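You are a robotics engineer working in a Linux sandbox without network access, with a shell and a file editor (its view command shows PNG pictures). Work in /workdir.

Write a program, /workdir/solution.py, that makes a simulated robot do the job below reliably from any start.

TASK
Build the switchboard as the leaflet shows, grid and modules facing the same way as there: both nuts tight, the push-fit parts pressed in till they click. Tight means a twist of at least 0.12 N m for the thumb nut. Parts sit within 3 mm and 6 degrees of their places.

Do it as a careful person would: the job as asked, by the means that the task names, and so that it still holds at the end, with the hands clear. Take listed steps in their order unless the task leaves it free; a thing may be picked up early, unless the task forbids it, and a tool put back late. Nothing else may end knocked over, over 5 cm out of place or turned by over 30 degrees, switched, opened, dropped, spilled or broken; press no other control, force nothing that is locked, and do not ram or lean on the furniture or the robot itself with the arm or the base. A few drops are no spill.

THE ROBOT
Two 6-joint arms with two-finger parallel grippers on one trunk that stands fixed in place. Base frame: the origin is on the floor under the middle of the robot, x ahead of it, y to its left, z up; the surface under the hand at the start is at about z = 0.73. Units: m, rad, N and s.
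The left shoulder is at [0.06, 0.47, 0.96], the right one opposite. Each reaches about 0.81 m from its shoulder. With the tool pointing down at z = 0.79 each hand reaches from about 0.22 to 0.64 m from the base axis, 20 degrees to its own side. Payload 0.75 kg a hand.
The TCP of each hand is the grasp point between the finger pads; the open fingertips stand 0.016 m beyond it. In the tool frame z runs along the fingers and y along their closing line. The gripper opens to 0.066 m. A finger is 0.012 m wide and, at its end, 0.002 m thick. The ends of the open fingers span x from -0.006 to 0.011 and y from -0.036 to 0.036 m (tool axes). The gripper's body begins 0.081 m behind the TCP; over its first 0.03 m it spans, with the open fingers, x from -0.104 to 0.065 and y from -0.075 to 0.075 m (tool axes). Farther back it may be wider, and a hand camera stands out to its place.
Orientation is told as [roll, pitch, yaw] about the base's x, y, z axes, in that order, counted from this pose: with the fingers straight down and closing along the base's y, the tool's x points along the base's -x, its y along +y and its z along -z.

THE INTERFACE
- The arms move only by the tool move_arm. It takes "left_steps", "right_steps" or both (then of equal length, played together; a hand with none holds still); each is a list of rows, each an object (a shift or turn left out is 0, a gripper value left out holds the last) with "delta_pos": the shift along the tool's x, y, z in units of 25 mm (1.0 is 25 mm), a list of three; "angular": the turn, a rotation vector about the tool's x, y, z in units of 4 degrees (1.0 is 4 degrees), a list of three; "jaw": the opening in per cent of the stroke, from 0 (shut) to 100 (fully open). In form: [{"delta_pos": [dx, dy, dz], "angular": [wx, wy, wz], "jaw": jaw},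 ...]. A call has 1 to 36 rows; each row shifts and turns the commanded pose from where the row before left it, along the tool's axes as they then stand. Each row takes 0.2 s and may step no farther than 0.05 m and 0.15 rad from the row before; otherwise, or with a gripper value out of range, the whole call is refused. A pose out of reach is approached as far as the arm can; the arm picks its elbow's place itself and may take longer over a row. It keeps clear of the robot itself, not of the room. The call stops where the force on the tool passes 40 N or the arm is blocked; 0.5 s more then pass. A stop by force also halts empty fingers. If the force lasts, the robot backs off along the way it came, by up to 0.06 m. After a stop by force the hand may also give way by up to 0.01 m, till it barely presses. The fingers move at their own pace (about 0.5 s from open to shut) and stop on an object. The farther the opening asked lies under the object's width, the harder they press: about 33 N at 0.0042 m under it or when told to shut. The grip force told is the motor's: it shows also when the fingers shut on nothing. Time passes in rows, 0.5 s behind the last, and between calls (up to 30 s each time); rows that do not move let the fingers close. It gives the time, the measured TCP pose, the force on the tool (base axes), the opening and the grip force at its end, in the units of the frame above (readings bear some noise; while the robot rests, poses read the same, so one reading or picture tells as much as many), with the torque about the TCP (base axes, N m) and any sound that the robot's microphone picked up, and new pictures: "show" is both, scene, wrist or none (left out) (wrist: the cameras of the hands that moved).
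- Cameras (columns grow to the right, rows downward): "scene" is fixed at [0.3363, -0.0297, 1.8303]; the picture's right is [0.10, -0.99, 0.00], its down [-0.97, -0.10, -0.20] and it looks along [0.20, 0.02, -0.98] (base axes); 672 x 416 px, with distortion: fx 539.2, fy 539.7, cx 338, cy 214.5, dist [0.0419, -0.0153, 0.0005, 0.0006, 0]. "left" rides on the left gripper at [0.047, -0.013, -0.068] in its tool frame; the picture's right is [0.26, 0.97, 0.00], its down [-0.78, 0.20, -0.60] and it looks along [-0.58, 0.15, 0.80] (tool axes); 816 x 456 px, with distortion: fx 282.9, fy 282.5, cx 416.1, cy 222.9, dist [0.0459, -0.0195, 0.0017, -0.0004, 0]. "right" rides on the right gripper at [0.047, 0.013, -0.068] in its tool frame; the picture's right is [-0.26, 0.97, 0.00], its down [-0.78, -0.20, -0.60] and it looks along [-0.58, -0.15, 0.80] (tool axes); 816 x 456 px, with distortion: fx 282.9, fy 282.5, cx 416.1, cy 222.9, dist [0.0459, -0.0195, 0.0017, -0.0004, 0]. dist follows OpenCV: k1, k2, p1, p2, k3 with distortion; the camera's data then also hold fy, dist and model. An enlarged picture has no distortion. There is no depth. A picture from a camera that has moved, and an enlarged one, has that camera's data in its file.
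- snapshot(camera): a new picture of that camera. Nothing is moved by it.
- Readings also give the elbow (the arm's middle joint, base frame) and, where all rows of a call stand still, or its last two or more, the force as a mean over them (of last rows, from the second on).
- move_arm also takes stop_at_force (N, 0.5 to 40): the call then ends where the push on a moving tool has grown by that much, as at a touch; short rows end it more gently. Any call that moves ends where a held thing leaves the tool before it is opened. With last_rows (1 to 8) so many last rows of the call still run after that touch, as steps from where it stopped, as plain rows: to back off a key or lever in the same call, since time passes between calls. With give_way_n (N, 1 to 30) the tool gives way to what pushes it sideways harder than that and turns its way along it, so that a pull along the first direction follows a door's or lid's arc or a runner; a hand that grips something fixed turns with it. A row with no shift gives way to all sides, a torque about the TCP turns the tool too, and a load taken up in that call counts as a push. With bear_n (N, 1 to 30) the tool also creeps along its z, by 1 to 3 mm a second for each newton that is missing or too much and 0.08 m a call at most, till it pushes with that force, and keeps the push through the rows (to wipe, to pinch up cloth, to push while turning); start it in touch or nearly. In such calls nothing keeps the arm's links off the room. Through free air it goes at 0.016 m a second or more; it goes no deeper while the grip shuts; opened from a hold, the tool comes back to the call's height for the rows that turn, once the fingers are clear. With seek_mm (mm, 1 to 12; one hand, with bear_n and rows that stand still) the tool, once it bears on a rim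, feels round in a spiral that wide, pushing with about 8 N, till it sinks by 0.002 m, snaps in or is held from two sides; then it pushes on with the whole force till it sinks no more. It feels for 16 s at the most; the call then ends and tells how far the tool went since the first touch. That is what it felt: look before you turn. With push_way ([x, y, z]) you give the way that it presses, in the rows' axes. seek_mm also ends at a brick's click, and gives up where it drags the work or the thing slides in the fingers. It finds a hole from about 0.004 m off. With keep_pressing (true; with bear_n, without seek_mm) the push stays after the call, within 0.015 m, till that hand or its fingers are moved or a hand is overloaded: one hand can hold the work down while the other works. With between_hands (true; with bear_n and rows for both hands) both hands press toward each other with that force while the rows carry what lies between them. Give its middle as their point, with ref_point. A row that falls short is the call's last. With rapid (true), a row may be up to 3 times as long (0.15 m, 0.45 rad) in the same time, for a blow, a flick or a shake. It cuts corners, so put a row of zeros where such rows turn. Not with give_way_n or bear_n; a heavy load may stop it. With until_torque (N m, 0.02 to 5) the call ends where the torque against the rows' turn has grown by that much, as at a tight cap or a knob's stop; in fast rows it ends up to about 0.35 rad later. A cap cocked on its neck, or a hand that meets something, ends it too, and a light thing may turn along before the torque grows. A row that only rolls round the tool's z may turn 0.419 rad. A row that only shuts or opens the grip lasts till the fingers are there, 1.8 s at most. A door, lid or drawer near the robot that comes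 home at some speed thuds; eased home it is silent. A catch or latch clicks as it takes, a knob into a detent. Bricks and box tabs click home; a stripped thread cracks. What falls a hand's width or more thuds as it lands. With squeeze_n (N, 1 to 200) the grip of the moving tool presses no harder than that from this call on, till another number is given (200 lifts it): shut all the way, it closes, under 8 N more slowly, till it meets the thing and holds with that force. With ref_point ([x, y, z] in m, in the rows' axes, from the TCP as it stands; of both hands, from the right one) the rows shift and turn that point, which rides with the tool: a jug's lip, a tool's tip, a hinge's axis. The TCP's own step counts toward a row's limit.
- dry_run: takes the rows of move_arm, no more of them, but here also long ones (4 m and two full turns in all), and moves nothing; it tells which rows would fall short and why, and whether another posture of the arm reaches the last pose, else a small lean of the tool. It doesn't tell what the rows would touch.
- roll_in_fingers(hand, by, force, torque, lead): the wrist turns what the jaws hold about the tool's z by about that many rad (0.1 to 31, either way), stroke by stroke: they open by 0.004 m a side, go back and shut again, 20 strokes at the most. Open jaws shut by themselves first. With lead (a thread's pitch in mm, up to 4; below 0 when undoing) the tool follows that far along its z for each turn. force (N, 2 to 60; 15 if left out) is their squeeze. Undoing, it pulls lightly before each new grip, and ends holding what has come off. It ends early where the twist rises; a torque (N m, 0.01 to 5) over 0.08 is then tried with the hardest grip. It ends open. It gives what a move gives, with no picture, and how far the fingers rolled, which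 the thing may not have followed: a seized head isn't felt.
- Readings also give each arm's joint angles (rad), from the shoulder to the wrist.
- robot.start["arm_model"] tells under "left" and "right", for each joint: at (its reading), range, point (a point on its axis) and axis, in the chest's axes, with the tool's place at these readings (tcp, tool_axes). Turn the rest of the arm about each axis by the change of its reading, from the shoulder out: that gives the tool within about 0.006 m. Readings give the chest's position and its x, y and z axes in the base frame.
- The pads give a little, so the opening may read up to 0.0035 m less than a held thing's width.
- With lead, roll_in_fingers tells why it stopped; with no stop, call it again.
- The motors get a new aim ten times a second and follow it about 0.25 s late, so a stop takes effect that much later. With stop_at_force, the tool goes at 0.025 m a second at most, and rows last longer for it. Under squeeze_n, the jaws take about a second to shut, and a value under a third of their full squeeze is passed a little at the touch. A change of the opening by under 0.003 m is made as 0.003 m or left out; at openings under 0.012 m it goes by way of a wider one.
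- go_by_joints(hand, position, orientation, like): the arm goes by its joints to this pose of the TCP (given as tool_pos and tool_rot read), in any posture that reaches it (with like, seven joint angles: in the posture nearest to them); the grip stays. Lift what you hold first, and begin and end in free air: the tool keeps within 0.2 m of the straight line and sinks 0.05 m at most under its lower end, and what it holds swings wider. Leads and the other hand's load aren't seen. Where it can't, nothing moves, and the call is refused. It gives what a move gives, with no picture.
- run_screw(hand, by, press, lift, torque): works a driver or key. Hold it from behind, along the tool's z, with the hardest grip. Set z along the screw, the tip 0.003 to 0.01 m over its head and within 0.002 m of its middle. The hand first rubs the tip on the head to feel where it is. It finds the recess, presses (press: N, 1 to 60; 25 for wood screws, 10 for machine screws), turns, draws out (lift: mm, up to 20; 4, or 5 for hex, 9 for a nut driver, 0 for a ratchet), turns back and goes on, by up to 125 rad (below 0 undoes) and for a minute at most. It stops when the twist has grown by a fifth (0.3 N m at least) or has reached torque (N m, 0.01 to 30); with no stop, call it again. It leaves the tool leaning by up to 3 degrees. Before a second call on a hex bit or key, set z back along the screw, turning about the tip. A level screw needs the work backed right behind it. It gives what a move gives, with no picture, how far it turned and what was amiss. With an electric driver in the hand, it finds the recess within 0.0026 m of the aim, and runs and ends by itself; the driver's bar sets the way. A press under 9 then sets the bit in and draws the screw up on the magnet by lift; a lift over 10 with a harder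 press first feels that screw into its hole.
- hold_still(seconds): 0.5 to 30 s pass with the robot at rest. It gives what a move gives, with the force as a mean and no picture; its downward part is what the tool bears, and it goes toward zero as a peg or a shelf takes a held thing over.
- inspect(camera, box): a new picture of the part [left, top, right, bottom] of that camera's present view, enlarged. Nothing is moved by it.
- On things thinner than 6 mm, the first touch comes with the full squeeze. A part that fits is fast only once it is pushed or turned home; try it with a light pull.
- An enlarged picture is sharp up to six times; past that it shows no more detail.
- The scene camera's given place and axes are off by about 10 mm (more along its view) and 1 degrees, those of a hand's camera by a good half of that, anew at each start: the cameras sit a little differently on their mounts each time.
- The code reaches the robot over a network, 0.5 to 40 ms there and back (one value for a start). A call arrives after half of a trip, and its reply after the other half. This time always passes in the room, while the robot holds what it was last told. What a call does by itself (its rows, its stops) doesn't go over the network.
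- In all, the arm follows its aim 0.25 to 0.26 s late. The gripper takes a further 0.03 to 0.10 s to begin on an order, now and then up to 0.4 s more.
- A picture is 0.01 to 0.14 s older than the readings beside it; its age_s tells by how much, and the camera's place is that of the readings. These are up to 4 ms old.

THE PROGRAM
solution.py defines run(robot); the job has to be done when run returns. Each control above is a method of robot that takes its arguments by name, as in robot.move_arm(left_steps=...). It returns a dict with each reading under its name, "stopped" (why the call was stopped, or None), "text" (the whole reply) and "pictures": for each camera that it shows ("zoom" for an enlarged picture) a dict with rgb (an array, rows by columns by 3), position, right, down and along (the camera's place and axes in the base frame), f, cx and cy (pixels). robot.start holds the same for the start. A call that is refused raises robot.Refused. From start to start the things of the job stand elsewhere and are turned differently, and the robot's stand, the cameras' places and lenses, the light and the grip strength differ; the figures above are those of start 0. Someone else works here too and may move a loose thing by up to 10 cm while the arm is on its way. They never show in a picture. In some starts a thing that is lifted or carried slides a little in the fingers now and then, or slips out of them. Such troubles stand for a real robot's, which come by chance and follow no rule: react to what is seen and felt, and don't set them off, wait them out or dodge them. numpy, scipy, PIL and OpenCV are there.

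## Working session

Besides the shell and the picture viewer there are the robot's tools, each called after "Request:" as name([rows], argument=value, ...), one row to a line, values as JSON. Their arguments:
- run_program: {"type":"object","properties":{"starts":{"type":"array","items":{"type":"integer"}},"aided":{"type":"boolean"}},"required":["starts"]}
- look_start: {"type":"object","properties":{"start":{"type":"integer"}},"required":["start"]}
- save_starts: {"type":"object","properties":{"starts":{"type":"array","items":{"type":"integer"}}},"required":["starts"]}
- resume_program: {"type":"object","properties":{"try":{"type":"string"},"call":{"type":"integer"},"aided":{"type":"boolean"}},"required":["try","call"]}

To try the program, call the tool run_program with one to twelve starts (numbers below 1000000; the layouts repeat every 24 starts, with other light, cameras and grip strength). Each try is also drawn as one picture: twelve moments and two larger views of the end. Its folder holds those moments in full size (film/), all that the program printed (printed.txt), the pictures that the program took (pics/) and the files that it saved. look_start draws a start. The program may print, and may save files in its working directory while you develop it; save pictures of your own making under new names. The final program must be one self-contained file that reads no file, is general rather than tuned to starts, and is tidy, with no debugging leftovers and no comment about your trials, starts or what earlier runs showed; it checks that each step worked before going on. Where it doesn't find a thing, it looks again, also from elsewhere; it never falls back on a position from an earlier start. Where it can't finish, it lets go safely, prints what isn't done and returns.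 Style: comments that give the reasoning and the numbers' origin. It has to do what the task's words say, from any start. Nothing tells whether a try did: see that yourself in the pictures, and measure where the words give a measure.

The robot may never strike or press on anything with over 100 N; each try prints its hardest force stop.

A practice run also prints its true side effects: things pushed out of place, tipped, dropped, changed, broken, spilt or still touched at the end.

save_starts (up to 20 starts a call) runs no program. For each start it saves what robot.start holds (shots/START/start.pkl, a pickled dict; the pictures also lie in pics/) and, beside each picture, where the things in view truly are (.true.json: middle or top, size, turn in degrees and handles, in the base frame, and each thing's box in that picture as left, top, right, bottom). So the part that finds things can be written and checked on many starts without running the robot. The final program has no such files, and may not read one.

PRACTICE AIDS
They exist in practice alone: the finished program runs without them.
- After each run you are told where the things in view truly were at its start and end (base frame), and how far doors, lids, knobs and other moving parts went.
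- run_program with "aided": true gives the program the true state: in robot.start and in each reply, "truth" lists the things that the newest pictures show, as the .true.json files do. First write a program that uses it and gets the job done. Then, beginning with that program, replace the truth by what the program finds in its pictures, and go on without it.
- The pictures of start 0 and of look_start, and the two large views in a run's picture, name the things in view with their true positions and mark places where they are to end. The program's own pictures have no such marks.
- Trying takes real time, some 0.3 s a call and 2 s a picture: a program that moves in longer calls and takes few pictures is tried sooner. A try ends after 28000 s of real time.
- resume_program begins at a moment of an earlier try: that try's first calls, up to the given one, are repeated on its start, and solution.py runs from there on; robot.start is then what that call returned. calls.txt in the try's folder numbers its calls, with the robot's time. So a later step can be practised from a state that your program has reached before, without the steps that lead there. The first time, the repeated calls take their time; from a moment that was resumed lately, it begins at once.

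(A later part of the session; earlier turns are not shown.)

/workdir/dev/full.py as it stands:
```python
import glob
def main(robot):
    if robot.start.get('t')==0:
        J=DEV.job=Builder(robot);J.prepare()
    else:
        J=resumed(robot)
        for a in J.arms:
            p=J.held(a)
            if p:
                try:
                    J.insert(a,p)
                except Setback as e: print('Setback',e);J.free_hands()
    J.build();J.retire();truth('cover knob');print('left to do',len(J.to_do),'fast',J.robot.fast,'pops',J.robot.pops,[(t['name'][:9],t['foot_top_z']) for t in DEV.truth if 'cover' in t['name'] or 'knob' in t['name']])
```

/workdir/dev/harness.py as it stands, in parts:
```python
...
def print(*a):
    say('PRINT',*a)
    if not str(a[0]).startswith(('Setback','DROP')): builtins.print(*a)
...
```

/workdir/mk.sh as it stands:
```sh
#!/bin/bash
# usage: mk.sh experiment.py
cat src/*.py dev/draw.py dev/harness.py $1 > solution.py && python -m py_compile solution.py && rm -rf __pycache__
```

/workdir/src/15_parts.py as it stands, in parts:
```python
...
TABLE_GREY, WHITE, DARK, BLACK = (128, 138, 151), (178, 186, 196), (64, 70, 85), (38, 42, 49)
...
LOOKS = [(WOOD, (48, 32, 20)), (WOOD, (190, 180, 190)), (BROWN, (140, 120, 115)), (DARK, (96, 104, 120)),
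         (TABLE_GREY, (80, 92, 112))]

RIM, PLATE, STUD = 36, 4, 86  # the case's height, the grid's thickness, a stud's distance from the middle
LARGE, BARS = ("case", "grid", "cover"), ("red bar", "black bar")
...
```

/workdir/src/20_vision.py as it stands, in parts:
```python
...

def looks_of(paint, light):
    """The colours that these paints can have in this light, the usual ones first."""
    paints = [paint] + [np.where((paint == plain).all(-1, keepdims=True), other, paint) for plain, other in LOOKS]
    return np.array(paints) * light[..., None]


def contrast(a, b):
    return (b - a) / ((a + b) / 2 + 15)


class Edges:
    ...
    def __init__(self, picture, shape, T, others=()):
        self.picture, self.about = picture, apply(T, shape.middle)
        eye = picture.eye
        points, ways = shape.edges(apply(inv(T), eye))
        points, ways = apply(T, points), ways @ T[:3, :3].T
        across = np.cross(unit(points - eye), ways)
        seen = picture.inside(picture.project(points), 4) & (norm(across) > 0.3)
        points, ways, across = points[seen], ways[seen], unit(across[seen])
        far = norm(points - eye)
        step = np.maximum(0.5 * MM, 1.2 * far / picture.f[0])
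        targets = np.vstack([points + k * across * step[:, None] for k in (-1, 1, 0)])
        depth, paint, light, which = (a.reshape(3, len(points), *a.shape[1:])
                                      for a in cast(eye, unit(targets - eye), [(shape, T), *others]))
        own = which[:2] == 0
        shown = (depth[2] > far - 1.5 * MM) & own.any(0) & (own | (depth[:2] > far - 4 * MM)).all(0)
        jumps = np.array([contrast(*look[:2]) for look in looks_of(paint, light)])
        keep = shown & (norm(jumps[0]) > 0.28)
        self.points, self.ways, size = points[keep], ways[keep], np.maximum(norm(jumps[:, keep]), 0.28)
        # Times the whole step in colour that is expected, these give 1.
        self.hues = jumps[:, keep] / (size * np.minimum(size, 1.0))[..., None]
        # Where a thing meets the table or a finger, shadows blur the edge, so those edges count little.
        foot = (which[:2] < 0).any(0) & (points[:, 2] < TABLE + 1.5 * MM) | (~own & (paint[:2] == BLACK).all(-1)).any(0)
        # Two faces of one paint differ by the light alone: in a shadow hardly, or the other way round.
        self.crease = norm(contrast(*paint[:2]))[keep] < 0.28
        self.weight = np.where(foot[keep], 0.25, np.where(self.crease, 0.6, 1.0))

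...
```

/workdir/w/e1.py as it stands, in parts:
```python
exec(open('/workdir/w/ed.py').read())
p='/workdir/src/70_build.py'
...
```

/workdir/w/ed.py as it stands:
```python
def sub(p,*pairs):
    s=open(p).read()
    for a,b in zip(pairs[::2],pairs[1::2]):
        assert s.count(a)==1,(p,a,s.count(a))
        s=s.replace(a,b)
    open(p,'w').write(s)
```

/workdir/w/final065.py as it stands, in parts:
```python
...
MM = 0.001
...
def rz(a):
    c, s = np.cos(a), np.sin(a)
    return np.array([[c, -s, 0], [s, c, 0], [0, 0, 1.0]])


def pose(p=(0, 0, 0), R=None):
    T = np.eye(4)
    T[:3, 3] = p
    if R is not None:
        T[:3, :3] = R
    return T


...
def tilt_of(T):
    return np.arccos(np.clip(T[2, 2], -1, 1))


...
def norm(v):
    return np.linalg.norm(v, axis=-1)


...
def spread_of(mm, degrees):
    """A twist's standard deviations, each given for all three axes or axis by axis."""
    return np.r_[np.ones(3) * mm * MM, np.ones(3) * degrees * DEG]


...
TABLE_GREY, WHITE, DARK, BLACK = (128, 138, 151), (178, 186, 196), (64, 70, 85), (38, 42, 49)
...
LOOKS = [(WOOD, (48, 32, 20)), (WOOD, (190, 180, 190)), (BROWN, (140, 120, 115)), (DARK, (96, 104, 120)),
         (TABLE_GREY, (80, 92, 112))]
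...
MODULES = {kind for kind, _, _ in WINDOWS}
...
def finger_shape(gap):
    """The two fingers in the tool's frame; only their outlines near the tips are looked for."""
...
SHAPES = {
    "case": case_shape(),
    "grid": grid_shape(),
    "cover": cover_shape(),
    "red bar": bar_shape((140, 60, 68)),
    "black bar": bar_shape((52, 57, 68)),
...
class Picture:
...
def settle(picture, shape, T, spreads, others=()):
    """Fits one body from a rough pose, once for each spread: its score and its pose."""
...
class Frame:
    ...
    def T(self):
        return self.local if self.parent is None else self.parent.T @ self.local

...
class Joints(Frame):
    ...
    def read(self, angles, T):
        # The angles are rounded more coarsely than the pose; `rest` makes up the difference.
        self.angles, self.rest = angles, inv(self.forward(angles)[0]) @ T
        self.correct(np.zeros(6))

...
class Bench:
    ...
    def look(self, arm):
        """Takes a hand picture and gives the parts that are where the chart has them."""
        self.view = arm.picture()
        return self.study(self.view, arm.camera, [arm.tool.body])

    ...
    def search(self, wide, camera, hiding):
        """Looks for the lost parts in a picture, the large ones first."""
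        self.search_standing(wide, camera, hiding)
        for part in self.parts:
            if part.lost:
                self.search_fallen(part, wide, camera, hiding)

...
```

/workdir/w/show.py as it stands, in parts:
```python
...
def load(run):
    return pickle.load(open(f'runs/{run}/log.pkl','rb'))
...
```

View /workdir/w/rej.png

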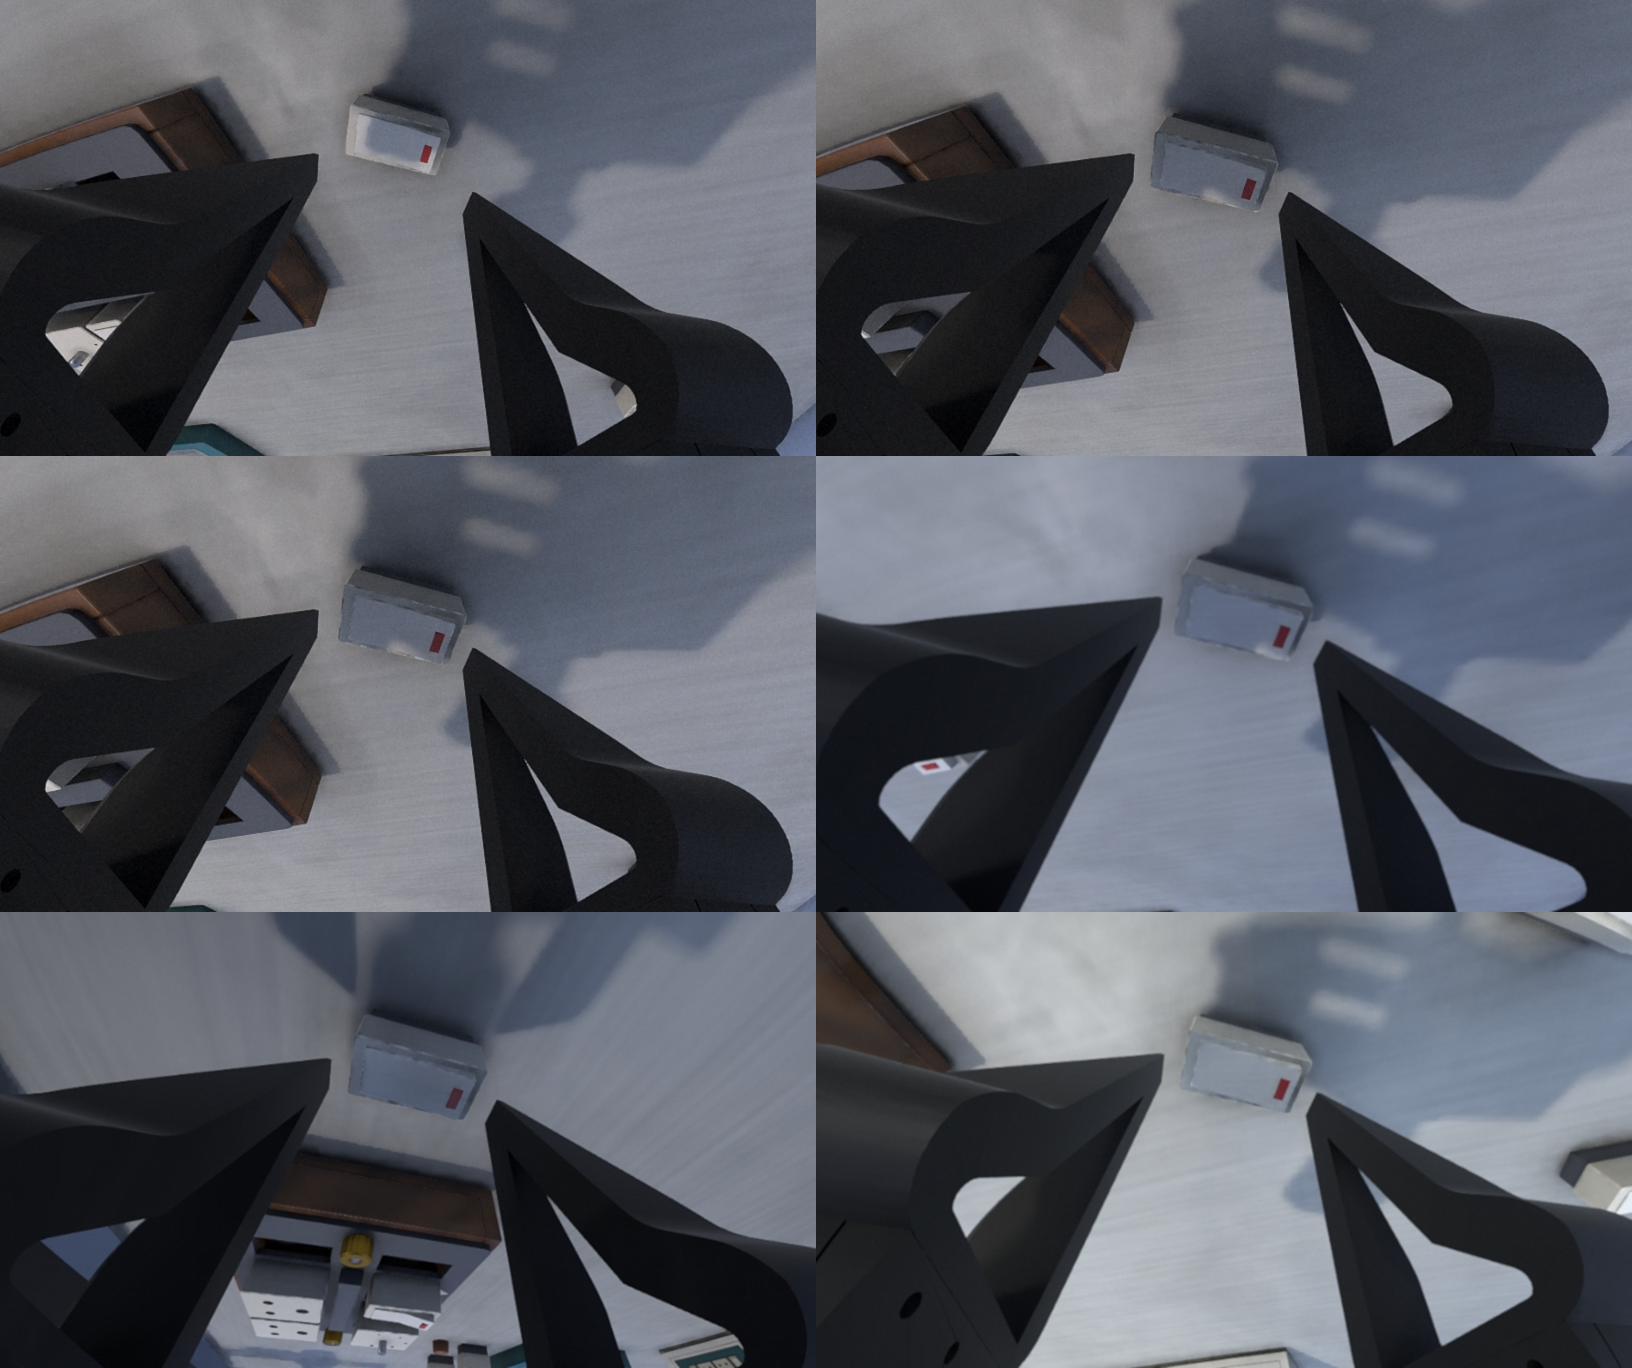

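```bash
cd /workdir && cat > w/sc.py <<'EOF'
import pickle,glob,re,collections,numpy as np,os
S=collections.defaultdict(list)
for d in sorted(glob.glob('runs/04[2-7]_start*')+glob.glob('runs/06[4-9]_start*')):
    if not os.path.exists(d+'/log.pkl'): continue
    L=[e for e in pickle.load(open(d+'/log.pkl','rb')) if 'pic' in e and e['tool'] is not None]
    by=collections.OrderedDict()
    for e in L: by.setdefault(e['call'],[]).append(e)
    lines=open(d+'/out.txt').read().split('\n')
    marks=[(int(l.split()[0]),l) for l in lines if '## ' in l]
    for (c,l),(c2,_) in zip(marks,marks[1:]):
        m=re.search(r'## pick (.*)@\((-?\d+),(-?\d+)\)',l)
        if m:
            kind,p=m[1],np.array([int(m[2]),int(m[3])])/1e3
            for i,k in enumerate([k for k in by if c<k<=c2]):
                e=by[k][0]
                s=min(((np.linalg.norm(T[:2,3]-p),s) for kk,T,s in e['parts'] if kk==kind),key=lambda x:x[0])[1]
                if s is not None: S[kind,i].append((round(float(s),2),d[5:].replace('start',''),k))
for k in sorted(S):
    v=sorted(S[k]);print(k,len(v),'med',v[len(v)//2][0],[x[0] for x in v[:14]])
for i in 0,1,2: print(sorted(S['switch',i])[:14])
EOF
python w/sc.py
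```

```text
('black bar', 0) 101 med 0.84 [0.12, 0.25, 0.39, 0.63, 0.67, 0.75, 0.77, 0.77, 0.77, 0.77, 0.77, 0.77, 0.78, 0.78]
('black bar', 1) 101 med 0.82 [0.0, 0.01, 0.01, 0.68, 0.7, 0.71, 0.71, 0.76, 0.77, 0.77, 0.77, 0.77, 0.77, 0.77]
('black bar', 2) 98 med 0.84 [0.28, 0.66, 0.68, 0.7, 0.7, 0.71, 0.72, 0.72, 0.72, 0.73, 0.73, 0.75, 0.75, 0.75]
('black bar', 3) 6 med 0.86 [0.85, 0.85, 0.85, 0.86, 0.88, 0.89]
('cover', 0) 106 med 0.73 [0.02, 0.04, 0.06, 0.07, 0.08, 0.08, 0.09, 0.09, 0.09, 0.09, 0.09, 0.1, 0.1, 0.12]
('cover', 1) 85 med 0.72 [0.24, 0.26, 0.29, 0.37, 0.42, 0.5, 0.51, 0.52, 0.56, 0.56, 0.59, 0.59, 0.6, 0.6]
('cover', 2) 79 med 0.58 [0.44, 0.48, 0.48, 0.49, 0.49, 0.5, 0.5, 0.5, 0.5, 0.53, 0.53, 0.53, 0.54, 0.54]
('cover', 3) 46 med 0.61 [0.5, 0.51, 0.53, 0.53, 0.53, 0.55, 0.55, 0.55, 0.56, 0.57, 0.57, 0.57, 0.57, 0.58]
('fuse', 0) 44 med 0.91 [0.67, 0.7, 0.87, 0.87, 0.88, 0.88, 0.88, 0.89, 0.89, 0.89, 0.89, 0.89, 0.89, 0.89]
('fuse', 1) 44 med 0.91 [0.71, 0.73, 0.78, 0.81, 0.83, 0.84, 0.85, 0.87, 0.87, 0.87, 0.87, 0.88, 0.88, 0.88]
('fuse', 2) 44 med 0.74 [0.37, 0.61, 0.62, 0.62, 0.64, 0.64, 0.65, 0.66, 0.67, 0.67, 0.68, 0.68, 0.69, 0.69]
('fuse', 3) 1 med 0.93 [0.93]
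('grid', 0) 53 med 0.76 [0.7, 0.71, 0.71, 0.71, 0.71, 0.71, 0.72, 0.72, 0.73, 0.73, 0.73, 0.74, 0.74, 0.74]
('grid', 1) 53 med 0.79 [0.71, 0.71, 0.73, 0.74, 0.74, 0.74, 0.74, 0.75, 0.75, 0.75, 0.76, 0.76, 0.77, 0.77]
('grid', 2) 53 med 0.69 [0.56, 0.61, 0.62, 0.62, 0.62, 0.63, 0.63, 0.64, 0.64, 0.65, 0.65, 0.65, 0.66, 0.66]
('grid', 3) 9 med 0.75 [0.73, 0.74, 0.75, 0.75, 0.75, 0.76, 0.76, 0.77, 0.77]
('knob', 0) 117 med 0.65 [0.01, 0.05, 0.09, 0.16, 0.2, 0.22, 0.22, 0.29, 0.37, 0.46, 0.5, 0.53, 0.54, 0.55]
('knob', 1) 114 med 0.66 [0.06, 0.06, 0.19, 0.22, 0.45, 0.46, 0.48, 0.53, 0.54, 0.54, 0.54, 0.55, 0.55, 0.55]
('knob', 2) 107 med 0.76 [0.5, 0.55, 0.55, 0.56, 0.56, 0.57, 0.57, 0.57, 0.57, 0.57, 0.57, 0.57, 0.57, 0.58]
('knob', 3) 8 med 0.89 [0.81, 0.84, 0.84, 0.87, 0.89, 0.89, 0.9, 0.93]
('nut', 0) 158 med 0.82 [0.0, 0.0, 0.12, 0.13, 0.15, 0.15, 0.16, 0.17, 0.18, 0.2, 0.22, 0.56, 0.72, 0.72]
('nut', 1) 155 med 0.81 [0.01, 0.02, 0.23, 0.31, 0.35, 0.41, 0.45, 0.51, 0.53, 0.54, 0.69, 0.69, 0.69, 0.72]
('nut', 2) 147 med 0.83 [0.57, 0.59, 0.66, 0.71, 0.72, 0.73, 0.74, 0.75, 0.75, 0.75, 0.75, 0.76, 0.76, 0.77]
('nut', 3) 6 med 0.8 [0.76, 0.76, 0.78, 0.8, 0.86, 0.88]
('outlet', 0) 138 med 0.92 [0.27, 0.31, 0.35, 0.43, 0.69, 0.76, 0.77, 0.79, 0.81, 0.82, 0.83, 0.83, 0.84, 0.84]
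('outlet', 1) 138 med 0.84 [0.32, 0.33, 0.34, 0.63, 0.64, 0.64, 0.65, 0.66, 0.67, 0.67, 0.69, 0.69, 0.69, 0.71]
('outlet', 2) 135 med 0.71 [0.52, 0.52, 0.53, 0.53, 0.53, 0.54, 0.54, 0.54, 0.57, 0.57, 0.57, 0.57, 0.58, 0.58]
('outlet', 3) 3 med 0.94 [0.94, 0.94, 0.98]
('pilot', 0) 50 med 0.88 [0.69, 0.75, 0.75, 0.76, 0.77, 0.77, 0.78, 0.78, 0.79, 0.8, 0.8, 0.81, 0.81, 0.82]
('pilot', 1) 50 med 0.78 [0.62, 0.65, 0.69, 0.7, 0.72, 0.72, 0.72, 0.73, 0.73, 0.73, 0.74, 0.74, 0.75, 0.75]
('pilot', 2) 49 med 0.73 [0.67, 0.67, 0.68, 0.68, 0.68, 0.68, 0.68, 0.69, 0.69, 0.69, 0.69, 0.69, 0.7, 0.7]
('pilot', 3) 2 med 0.7 [0.53, 0.7]
('red bar', 0) 110 med 0.83 [0.0, 0.0, 0.01, 0.14, 0.38, 0.56, 0.56, 0.59, 0.59, 0.67, 0.69, 0.69, 0.71, 0.72]
('red bar', 1) 108 med 0.83 [0.0, 0.29, 0.49, 0.55, 0.61, 0.69, 0.69, 0.7, 0.71, 0.72, 0.72, 0.75, 0.76, 0.78]
('red bar', 2) 106 med 0.86 [0.53, 0.54, 0.68, 0.69, 0.69, 0.71, 0.71, 0.72, 0.72, 0.72, 0.72, 0.72, 0.73, 0.73]
('red bar', 3) 5 med 0.86 [0.83, 0.84, 0.86, 0.86, 0.86]
('regulator', 0) 64 med 0.85 [0.01, 0.4, 0.55, 0.72, 0.8, 0.82, 0.82, 0.82, 0.83, 0.83, 0.83, 0.83, 0.83, 0.83]
('regulator', 1) 63 med 0.83 [0.41, 0.58, 0.72, 0.72, 0.72, 0.75, 0.76, 0.77, 0.77, 0.77, 0.78, 0.78, 0.78, 0.79]
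('regulator', 2) 60 med 0.64 [0.52, 0.53, 0.53, 0.55, 0.55, 0.56, 0.56, 0.57, 0.57, 0.57, 0.58, 0.58, 0.58, 0.58]
('regulator', 3) 3 med 0.73 [0.73, 0.73, 0.74]
('switch', 0) 334 med 0.85 [0.0, 0.28, 0.53, 0.56, 0.57, 0.58, 0.58, 0.6, 0.6, 0.61, 0.62, 0.62, 0.62, 0.62]
('switch', 1) 332 med 0.76 [0.45, 0.45, 0.47, 0.5, 0.51, 0.51, 0.51, 0.52, 0.52, 0.53, 0.53, 0.54, 0.54, 0.55]
('switch', 2) 327 med 0.75 [0.47, 0.48, 0.49, 0.52, 0.52, 0.53, 0.53, 0.54, 0.54, 0.54, 0.54, 0.54, 0.55, 0.55]
('switch', 3) 1 med 0.85 [0.85]
[(0.0, '064_137', 1137), (0.28, '044_113', 1123), (0.53, '064_131', 962), (0.56, '064_137', 988), (0.57, '044_113', 1016), (0.58, '042_65', 1036), (0.58, '042_65', 1177), (0.6, '045_115', 551), (0.6, '064_131', 976), (0.61, '045_108', 426), (0.62, '042_65', 317), (0.62, '044_113', 953), (0.62, '064_130', 1120), (0.62, '064_136', 240)]
[(0.45, '044_113', 955), (0.45, '064_134', 437), (0.47, '064_137', 990), (0.5, '064_137', 962), (0.51, '044_113', 1018), (0.51, '064_131', 964), (0.51, '064_131', 978), (0.52, '046_123', 921), (0.52, '064_136', 854), (0.53, '045_112', 923), (0.53, '045_115', 1255), (0.54, '042_65', 1038), (0.54, '045_113', 956), (0.55, '042_69', 1225)]
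[(0.47, '044_113', 966), (0.48, '046_118', 759), (0.49, '045_108', 409), (0.52, '042_65', 324), (0.52, '044_108', 404), (0.53, '044_108', 440), (0.53, '044_112', 332), (0.54, '044_113', 312), (0.54, '045_108', 442), (0.54, '045_112', 349), (0.54, '064_130', 373), (0.54, '064_137', 304), (0.55, '042_66', 335), (0.55, '044_112', 308)]
```

```bash
cd /workdir && nproc && cat > w/ev.py <<'EOF'
import pickle,glob,re,collections,os,sys
for f in sorted(glob.glob('/workdir/src/*.py')): exec(open(f).read())
cv2.setNumThreads(1)
def collect():
    out=[]
    for d in sorted(glob.glob('runs/04[2-7]_start*')+glob.glob('runs/06[4-9]_start*')):
        if not os.path.exists(d+'/log.pkl'): continue
        L=[e for e in pickle.load(open(d+'/log.pkl','rb')) if 'pic' in e and e['tool'] is not None]
        by=collections.OrderedDict()
        for e in L: by.setdefault(e['call'],[]).append(e)
        lines=open(d+'/out.txt').read().split('\n')
        marks=[(int(l.split()[0]),l) for l in lines if '## ' in l]
        for (c,l),(c2,_) in zip(marks,marks[1:]):
            m=re.search(r'## pick (.*)@\((-?\d+),(-?\d+)\)',l)
            if m and m[1] in MODULES:
                kind,p=m[1],np.array([int(m[2]),int(m[3])])/1e3
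                for i,k in enumerate([k for k in by if c<k<=c2][:3]):
                    e=by[k][0]
                    j=min((np.linalg.norm(T[:2,3]-p),j) for j,(kk,T,s) in enumerate(e['parts']) if kk==kind)[1]
                    if e['parts'][j][2] and e['parts'][j][2]>0.2 and tilt_of(e['parts'][j][1])<0.1: out.append((d,k,i,j,e))
    return out
BASE=list(LOOKS)
VAR=[[],[(WHITE,(105,115,135))],[(WHITE,(85,93,108))],[(WHITE,(70,77,90))]]
def one(a):
    d,k,i,j,e=a
    P=Picture.__new__(Picture);P.__dict__.update(e['pic']);P.blurs={};P.rgb=cv2.imread(f'{d}/v{k:04d}.jpg')[:,:,::-1].astype(np.float32)
    kind,T,s=e['parts'][j];others=[(SHAPES[kk],U) for n,(kk,U,_) in enumerate(e['parts']) if n!=j]+[(finger_shape(round(e['gap'],4)),e['tool'])]
    res=[]
    for v in VAR:
        LOOKS[:]=BASE+v;rng=np.random.default_rng(k)
        s0,U0=settle(P,SHAPES[kind],T,[spread_of(0.7,0.7)],others)
        s1,U1=settle(P,SHAPES[kind],T,[spread_of((5,5,.5),(.2,.2,3))],others)
        f=[]
        for r in 25,50:
            sf,Uf=settle(P,SHAPES[kind],pose(rz(rng.uniform(0,7))[:,0]*r*MM)@T,[spread_of((5,5,.5),(.2,.2,3))],others)
            f.append(sf if norm(Uf[:3,3]-T[:3,3])>4*MM else 0)
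        res.append([s0,s1,norm(U0[:3,3]-T[:3,3])/MM,norm(U1[:3,3]-T[:3,3])/MM,*f])
    return kind,i,d,k,np.array(res)
if __name__=='__main__':
    import multiprocessing as mp
    A=collect();print(len(A))
    R=mp.Pool().map(one,A,8);pickle.dump(R,open('w/ev.pkl','wb'))
    np.set_printoptions(precision=2,suppress=True,linewidth=200)
    for grp in ('switch',),('outlet','regulator'),('pilot','fuse'):
        for i in range(3):
            X=np.array([r[4] for r in R if r[0] in grp and r[1]==i]);print(grp,i,len(X))
            for v in range(len(VAR)):
                x=X[:,v];print('  ',v,'true',np.percentile(x[:,0],[0,2,10,50]),'wide',np.percentile(x[:,1],[0,2,10]),'shift',np.percentile(x[:,2],[50,90,100]),np.percentile(x[:,3],[50,90,98,100]),'false',np.percentile(x[:,4],[90,98,100]),np.percentile(x[:,5],[90,98,100]))
EOF
OMP_NUM_THREADS=1 OPENBLAS_NUM_THREADS=1 timeout 560 python w/ev.py
```

```text
2
1753
('switch',) 0 316
   0 true [0.53 0.63 0.72 0.86] wide [0.53 0.63 0.72] shift [0.24 0.48 0.69] [0.18 0.37 0.49 1.23] false [0.2  0.28 0.42] [0.15 0.27 0.39]
   1 true [0.67 0.74 0.81 0.88] wide [0.68 0.75 0.81] shift [0.22 0.45 0.73] [0.16 0.35 0.47 1.14] false [0.29 0.37 0.43] [0.21 0.29 0.51]
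   2 true [0.63 0.72 0.79 0.88] wide [0.62 0.72 0.79] shift [0.22 0.45 0.7 ] [0.17 0.35 0.46 1.25] false [0.26 0.34 0.44] [0.2  0.31 0.64]
   3 true [0.62 0.7  0.77 0.88] wide [0.61 0.7  0.77] shift [0.23 0.46 0.7 ] [0.17 0.35 0.47 1.25] false [0.25 0.32 0.44] [0.18 0.28 0.54]
('switch',) 1 316
   0 true [0.46 0.54 0.6  0.78] wide [0.47 0.52 0.59] shift [0.2  0.42 0.7 ] [0.15 0.39 0.95 2.01] false [0.23 0.31 0.37] [0.21 0.35 0.93]
   1 true [0.71 0.74 0.81 0.86] wide [0.67 0.74 0.8 ] shift [0.2  0.42 0.99] [0.14 0.37 0.53 1.33] false [0.3  0.37 0.45] [0.26 0.37 0.64]
   2 true [0.67 0.72 0.78 0.86] wide [0.58 0.7  0.77] shift [0.2  0.41 0.85] [0.15 0.36 0.52 1.97] false [0.28 0.35 0.44] [0.24 0.39 0.69]
   3 true [0.62 0.69 0.76 0.85] wide [0.51 0.65 0.74] shift [0.2  0.39 0.7 ] [0.15 0.36 0.59 2.  ] false [0.26 0.35 0.39] [0.22 0.37 0.69]
('switch',) 2 312
   0 true [0.47 0.53 0.58 0.75] wide [0.45 0.51 0.58] shift [0.07 0.16 1.07] [0.05 0.17 1.29 2.05] false [0.28 0.37 0.41] [0.24 0.42 0.99]
   1 true [0.68 0.73 0.75 0.87] wide [0.67 0.72 0.75] shift [0.16 0.41 1.08] [0.14 0.37 0.49 0.88] false [0.32 0.41 0.49] [0.27 0.43 0.5 ]
   2 true [0.68 0.72 0.75 0.86] wide [0.67 0.72 0.76] shift [0.14 0.39 1.09] [0.13 0.36 0.49 0.87] false [0.32 0.4  0.48] [0.26 0.42 0.48]
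   3 true [0.68 0.72 0.75 0.86] wide [0.61 0.71 0.75] shift [0.14 0.38 1.09] [0.11 0.34 0.49 1.02] false [0.3  0.39 0.51] [0.25 0.43 0.47]
('outlet', 'regulator') 0 187
   0 true [0.69 0.82 0.84 0.92] wide [0.68 0.81 0.84] shift [0.19 0.38 1.45] [0.14 0.31 0.47 1.68] false [0.2  0.26 0.37] [0.17 0.24 0.36]
   1 true [0.8  0.85 0.87 0.92] wide [0.79 0.85 0.87] shift [0.18 0.34 1.44] [0.13 0.31 0.47 1.68] false [0.25 0.33 0.4 ] [0.24 0.42 0.5 ]
   2 true [0.79 0.84 0.87 0.92] wide [0.77 0.83 0.87] shift [0.18 0.36 1.44] [0.13 0.31 0.47 1.68] false [0.22 0.3  0.37] [0.22 0.35 0.48]
   3 true [0.74 0.83 0.88 0.92] wide [0.72 0.82 0.88] shift [0.19 0.37 1.45] [0.13 0.31 0.47 1.68] false [0.21 0.28 0.37] [0.21 0.32 0.47]
('outlet', 'regulator') 1 187
   0 true [0.59 0.66 0.73 0.84] wide [0.58 0.66 0.73] shift [0.13 0.23 0.52] [0.08 0.18 0.24 0.43] false [0.2  0.26 0.31] [0.15 0.23 0.31]
   1 true [0.72 0.79 0.83 0.89] wide [0.72 0.77 0.82] shift [0.14 0.29 0.95] [0.09 0.21 0.37 0.83] false [0.26 0.3  0.38] [0.24 0.34 0.5 ]
   2 true [0.7  0.76 0.81 0.9 ] wide [0.7  0.75 0.81] shift [0.14 0.28 0.8 ] [0.09 0.2  0.3  0.61] false [0.23 0.28 0.33] [0.22 0.31 0.36]
   3 true [0.68 0.73 0.78 0.89] wide [0.68 0.72 0.78] shift [0.13 0.27 0.65] [0.08 0.19 0.27 0.55] false [0.22 0.27 0.32] [0.2  0.29 0.36]
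('outlet', 'regulator') 2 184
   0 true [0.52 0.53 0.57 0.69] wide [0.3  0.52 0.57] shift [0.02 0.05 0.33] [0.01 0.03 0.06 3.11] false [0.2  0.26 0.3 ] [0.17 0.27 0.54]
   1 true [0.71 0.72 0.75 0.82] wide [0.71 0.72 0.75] shift [0.14 0.38 0.61] [0.11 0.36 0.47 0.56] false [0.24 0.3  0.34] [0.23 0.31 0.54]
   2 true [0.7  0.72 0.76 0.82] wide [0.7  0.72 0.76] shift [0.12 0.36 0.61] [0.1  0.34 0.44 0.53] false [0.21 0.26 0.32] [0.2  0.33 0.51]
   3 true [0.68 0.71 0.74 0.81] wide [0.68 0.71 0.74] shift [0.11 0.33 0.57] [0.09 0.31 0.44 0.51] false [0.21 0.24 0.32] [0.2  0.29 0.52]
('pilot', 'fuse') 0 84
   0 true [0.68 0.75 0.81 0.91] wide [0.68 0.75 0.81] shift [0.32 0.5  0.63] [0.25 0.39 0.45 0.49] false [0.23 0.27 0.3 ] [0.16 0.21 0.35]
   1 true [0.82 0.84 0.87 0.92] wide [0.82 0.83 0.87] shift [0.31 0.5  0.63] [0.23 0.39 0.45 0.49] false [0.28 0.35 0.43] [0.18 0.36 0.46]
   2 true [0.81 0.82 0.85 0.91] wide [0.81 0.82 0.85] shift [0.31 0.5  0.63] [0.24 0.39 0.45 0.49] false [0.25 0.31 0.36] [0.19 0.26 0.35]
   3 true [0.79 0.81 0.84 0.91] wide [0.8  0.81 0.84] shift [0.31 0.5  0.63] [0.24 0.39 0.45 0.49] false [0.23 0.28 0.33] [0.15 0.22 0.35]
('pilot', 'fuse') 1 84
   0 true [0.62 0.69 0.74 0.85] wide [0.62 0.69 0.74] shift [0.25 0.49 0.68] [0.2  0.39 0.51 0.53] false [0.22 0.29 0.34] [0.15 0.22 0.27]
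   1 true [0.8  0.82 0.85 0.91] wide [0.8  0.82 0.85] shift [0.16 0.42 0.68] [0.1  0.35 0.46 0.52] false [0.27 0.34 0.41] [0.19 0.35 0.44]
   2 true [0.78 0.81 0.85 0.91] wide [0.79 0.8  0.85] shift [0.2  0.47 0.68] [0.15 0.38 0.46 0.52] false [0.24 0.29 0.3 ] [0.19 0.26 0.34]
   3 true [0.77 0.77 0.84 0.9 ] wide [0.76 0.78 0.84] shift [0.2  0.48 0.68] [0.15 0.39 0.48 0.52] false [0.23 0.29 0.32] [0.17 0.25 0.32]
('pilot', 'fuse') 2 83
   0 true [0.61 0.62 0.67 0.73] wide [0.61 0.62 0.67] shift [0.05 0.16 0.24] [0.04 0.11 0.15 0.21] false [0.24 0.28 0.34] [0.17 0.22 0.25]
   1 true [0.73 0.74 0.76 0.84] wide [0.72 0.74 0.76] shift [0.25 0.43 0.58] [0.22 0.33 0.38 0.39] false [0.29 0.35 0.37] [0.22 0.3  0.42]
   2 true [0.72 0.73 0.76 0.84] wide [0.73 0.73 0.76] shift [0.24 0.43 0.58] [0.21 0.32 0.35 0.39] false [0.28 0.35 0.38] [0.2  0.29 0.4 ]
   3 true [0.71 0.72 0.76 0.84] wide [0.72 0.72 0.76] shift [0.22 0.42 0.57] [0.19 0.3  0.35 0.39] false [0.26 0.32 0.36] [0.18 0.27 0.39]
```

```bash
cd /workdir && cp -r src w/bak9 && cat > w/e2.py <<'EOF'
exec(open('/workdir/w/ed.py').read())
sub('/workdir/src/15_parts.py','''         (TABLE_GREY, (80, 92, 112))]
''','''         (TABLE_GREY, (80, 92, 112))]
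SHADED = (WHITE, (85, 93, 108))  # in the hand's shadow a white top can be darker than the table round it
''')
sub('/workdir/src/20_vision.py','''def looks_of(paint, light):
    """The colours that these paints can have in this light, the usual ones first."""
    paints = [paint] + [np.where((paint == plain).all(-1, keepdims=True), other, paint) for plain, other in LOOKS]
''','''def looks_of(paint, light, under_hand=False):
    """The colours that these paints can have in this light, the usual ones first."""
    looks = [*LOOKS, SHADED] if under_hand else LOOKS
    paints = [paint] + [np.where((paint == plain).all(-1, keepdims=True), other, paint) for plain, other in looks]
''','''        jumps = np.array([contrast(*look[:2]) for look in looks_of(paint, light)])
''','''        under_hand = norm(self.about - eye) < 0.16  # a part is taken from 0.14 m off the hand camera
        jumps = np.array([contrast(*look[:2]) for look in looks_of(paint, light, under_hand)])
''')
EOF
python w/e2.py && cat > w/ins.py <<'EOF'
import glob,re,sys,collections,numpy as np
for pat in sys.argv[1:]:
    C=collections.defaultdict(list)
    for f in sorted(glob.glob(f'runs/{pat}_start*/out.txt')):
        blocks=re.split(r'\n(?= *\d+ +[\d.]+ ## )',open(f).read())
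        for b,nxt in zip(blocks,blocks[1:]):
            m=re.match(r' *\d+ +[\d.]+ ## insert \w+ (.*)@',b)
            if m: C[m[1]].append((b.count(' land '),len(re.findall(r' [lr] +(29|3\d) tip.*\n.*look',b.split(' land ',1)[-1])),'snap' in b,'## press' in nxt[:40],'Setback' in b))
    print(pat)
    for k,v in sorted(C.items()): print('  %-10s n %3d lands %.1f rubs %.2f snap %.2f press %.2f setback %.2f'%(k,len(v),*np.mean(v,0)))
EOF
python w/ins.py 064 '04[2-6]'; ./mk.sh dev/full.py
```

```text
064
  black bar  n  12 lands 3.2 rubs 0.00 snap 1.00 press 0.00 setback 0.00
  cover      n  12 lands 3.0 rubs 0.00 snap 0.00 press 1.00 setback 0.00
  fuse       n  12 lands 3.5 rubs 0.17 snap 1.00 press 0.00 setback 0.00
  grid       n  12 lands 4.0 rubs 0.00 snap 0.00 press 0.00 setback 0.00
  knob       n   2 lands 1.0 rubs 0.00 snap 0.00 press 0.00 setback 0.50
  nut        n  24 lands 3.8 rubs 0.12 snap 0.00 press 0.00 setback 0.00
  outlet     n  24 lands 3.3 rubs 0.04 snap 1.00 press 0.00 setback 0.00
  pilot      n  13 lands 3.2 rubs 0.46 snap 0.92 press 0.00 setback 0.08
  red bar    n  12 lands 3.3 rubs 0.08 snap 1.00 press 0.00 setback 0.00
  regulator  n  12 lands 3.2 rubs 0.00 snap 1.00 press 0.00 setback 0.00
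  switch     n  50 lands 3.1 rubs 0.14 snap 0.96 press 0.00 setback 0.04
04[2-6]
  black bar  n  29 lands 3.6 rubs 0.10 snap 1.00 press 0.00 setback 0.00
  cover      n  20 lands 2.5 rubs 0.00 snap 0.00 press 0.75 setback 0.25
  fuse       n  28 lands 3.1 rubs 0.07 snap 0.93 press 0.00 setback 0.07
  grid       n  32 lands 3.3 rubs 0.00 snap 0.00 press 0.00 setback 0.09
  knob       n   3 lands 1.0 rubs 0.00 snap 0.00 press 0.00 setback 1.00
  nut        n  64 lands 3.0 rubs 0.17 snap 0.00 press 0.00 setback 0.11
  outlet     n  58 lands 3.7 rubs 0.05 snap 0.95 press 0.00 setback 0.05
  pilot      n  27 lands 3.2 rubs 0.26 snap 0.96 press 0.00 setback 0.04
  red bar    n  31 lands 3.3 rubs 0.03 snap 1.00 press 0.00 setback 0.00
  regulator  n  29 lands 3.0 rubs 0.03 snap 0.90 press 0.00 setback 0.10
  switch     n 106 lands 3.4 rubs 0.02 snap 0.98 press 0.00 setback 0.02
```

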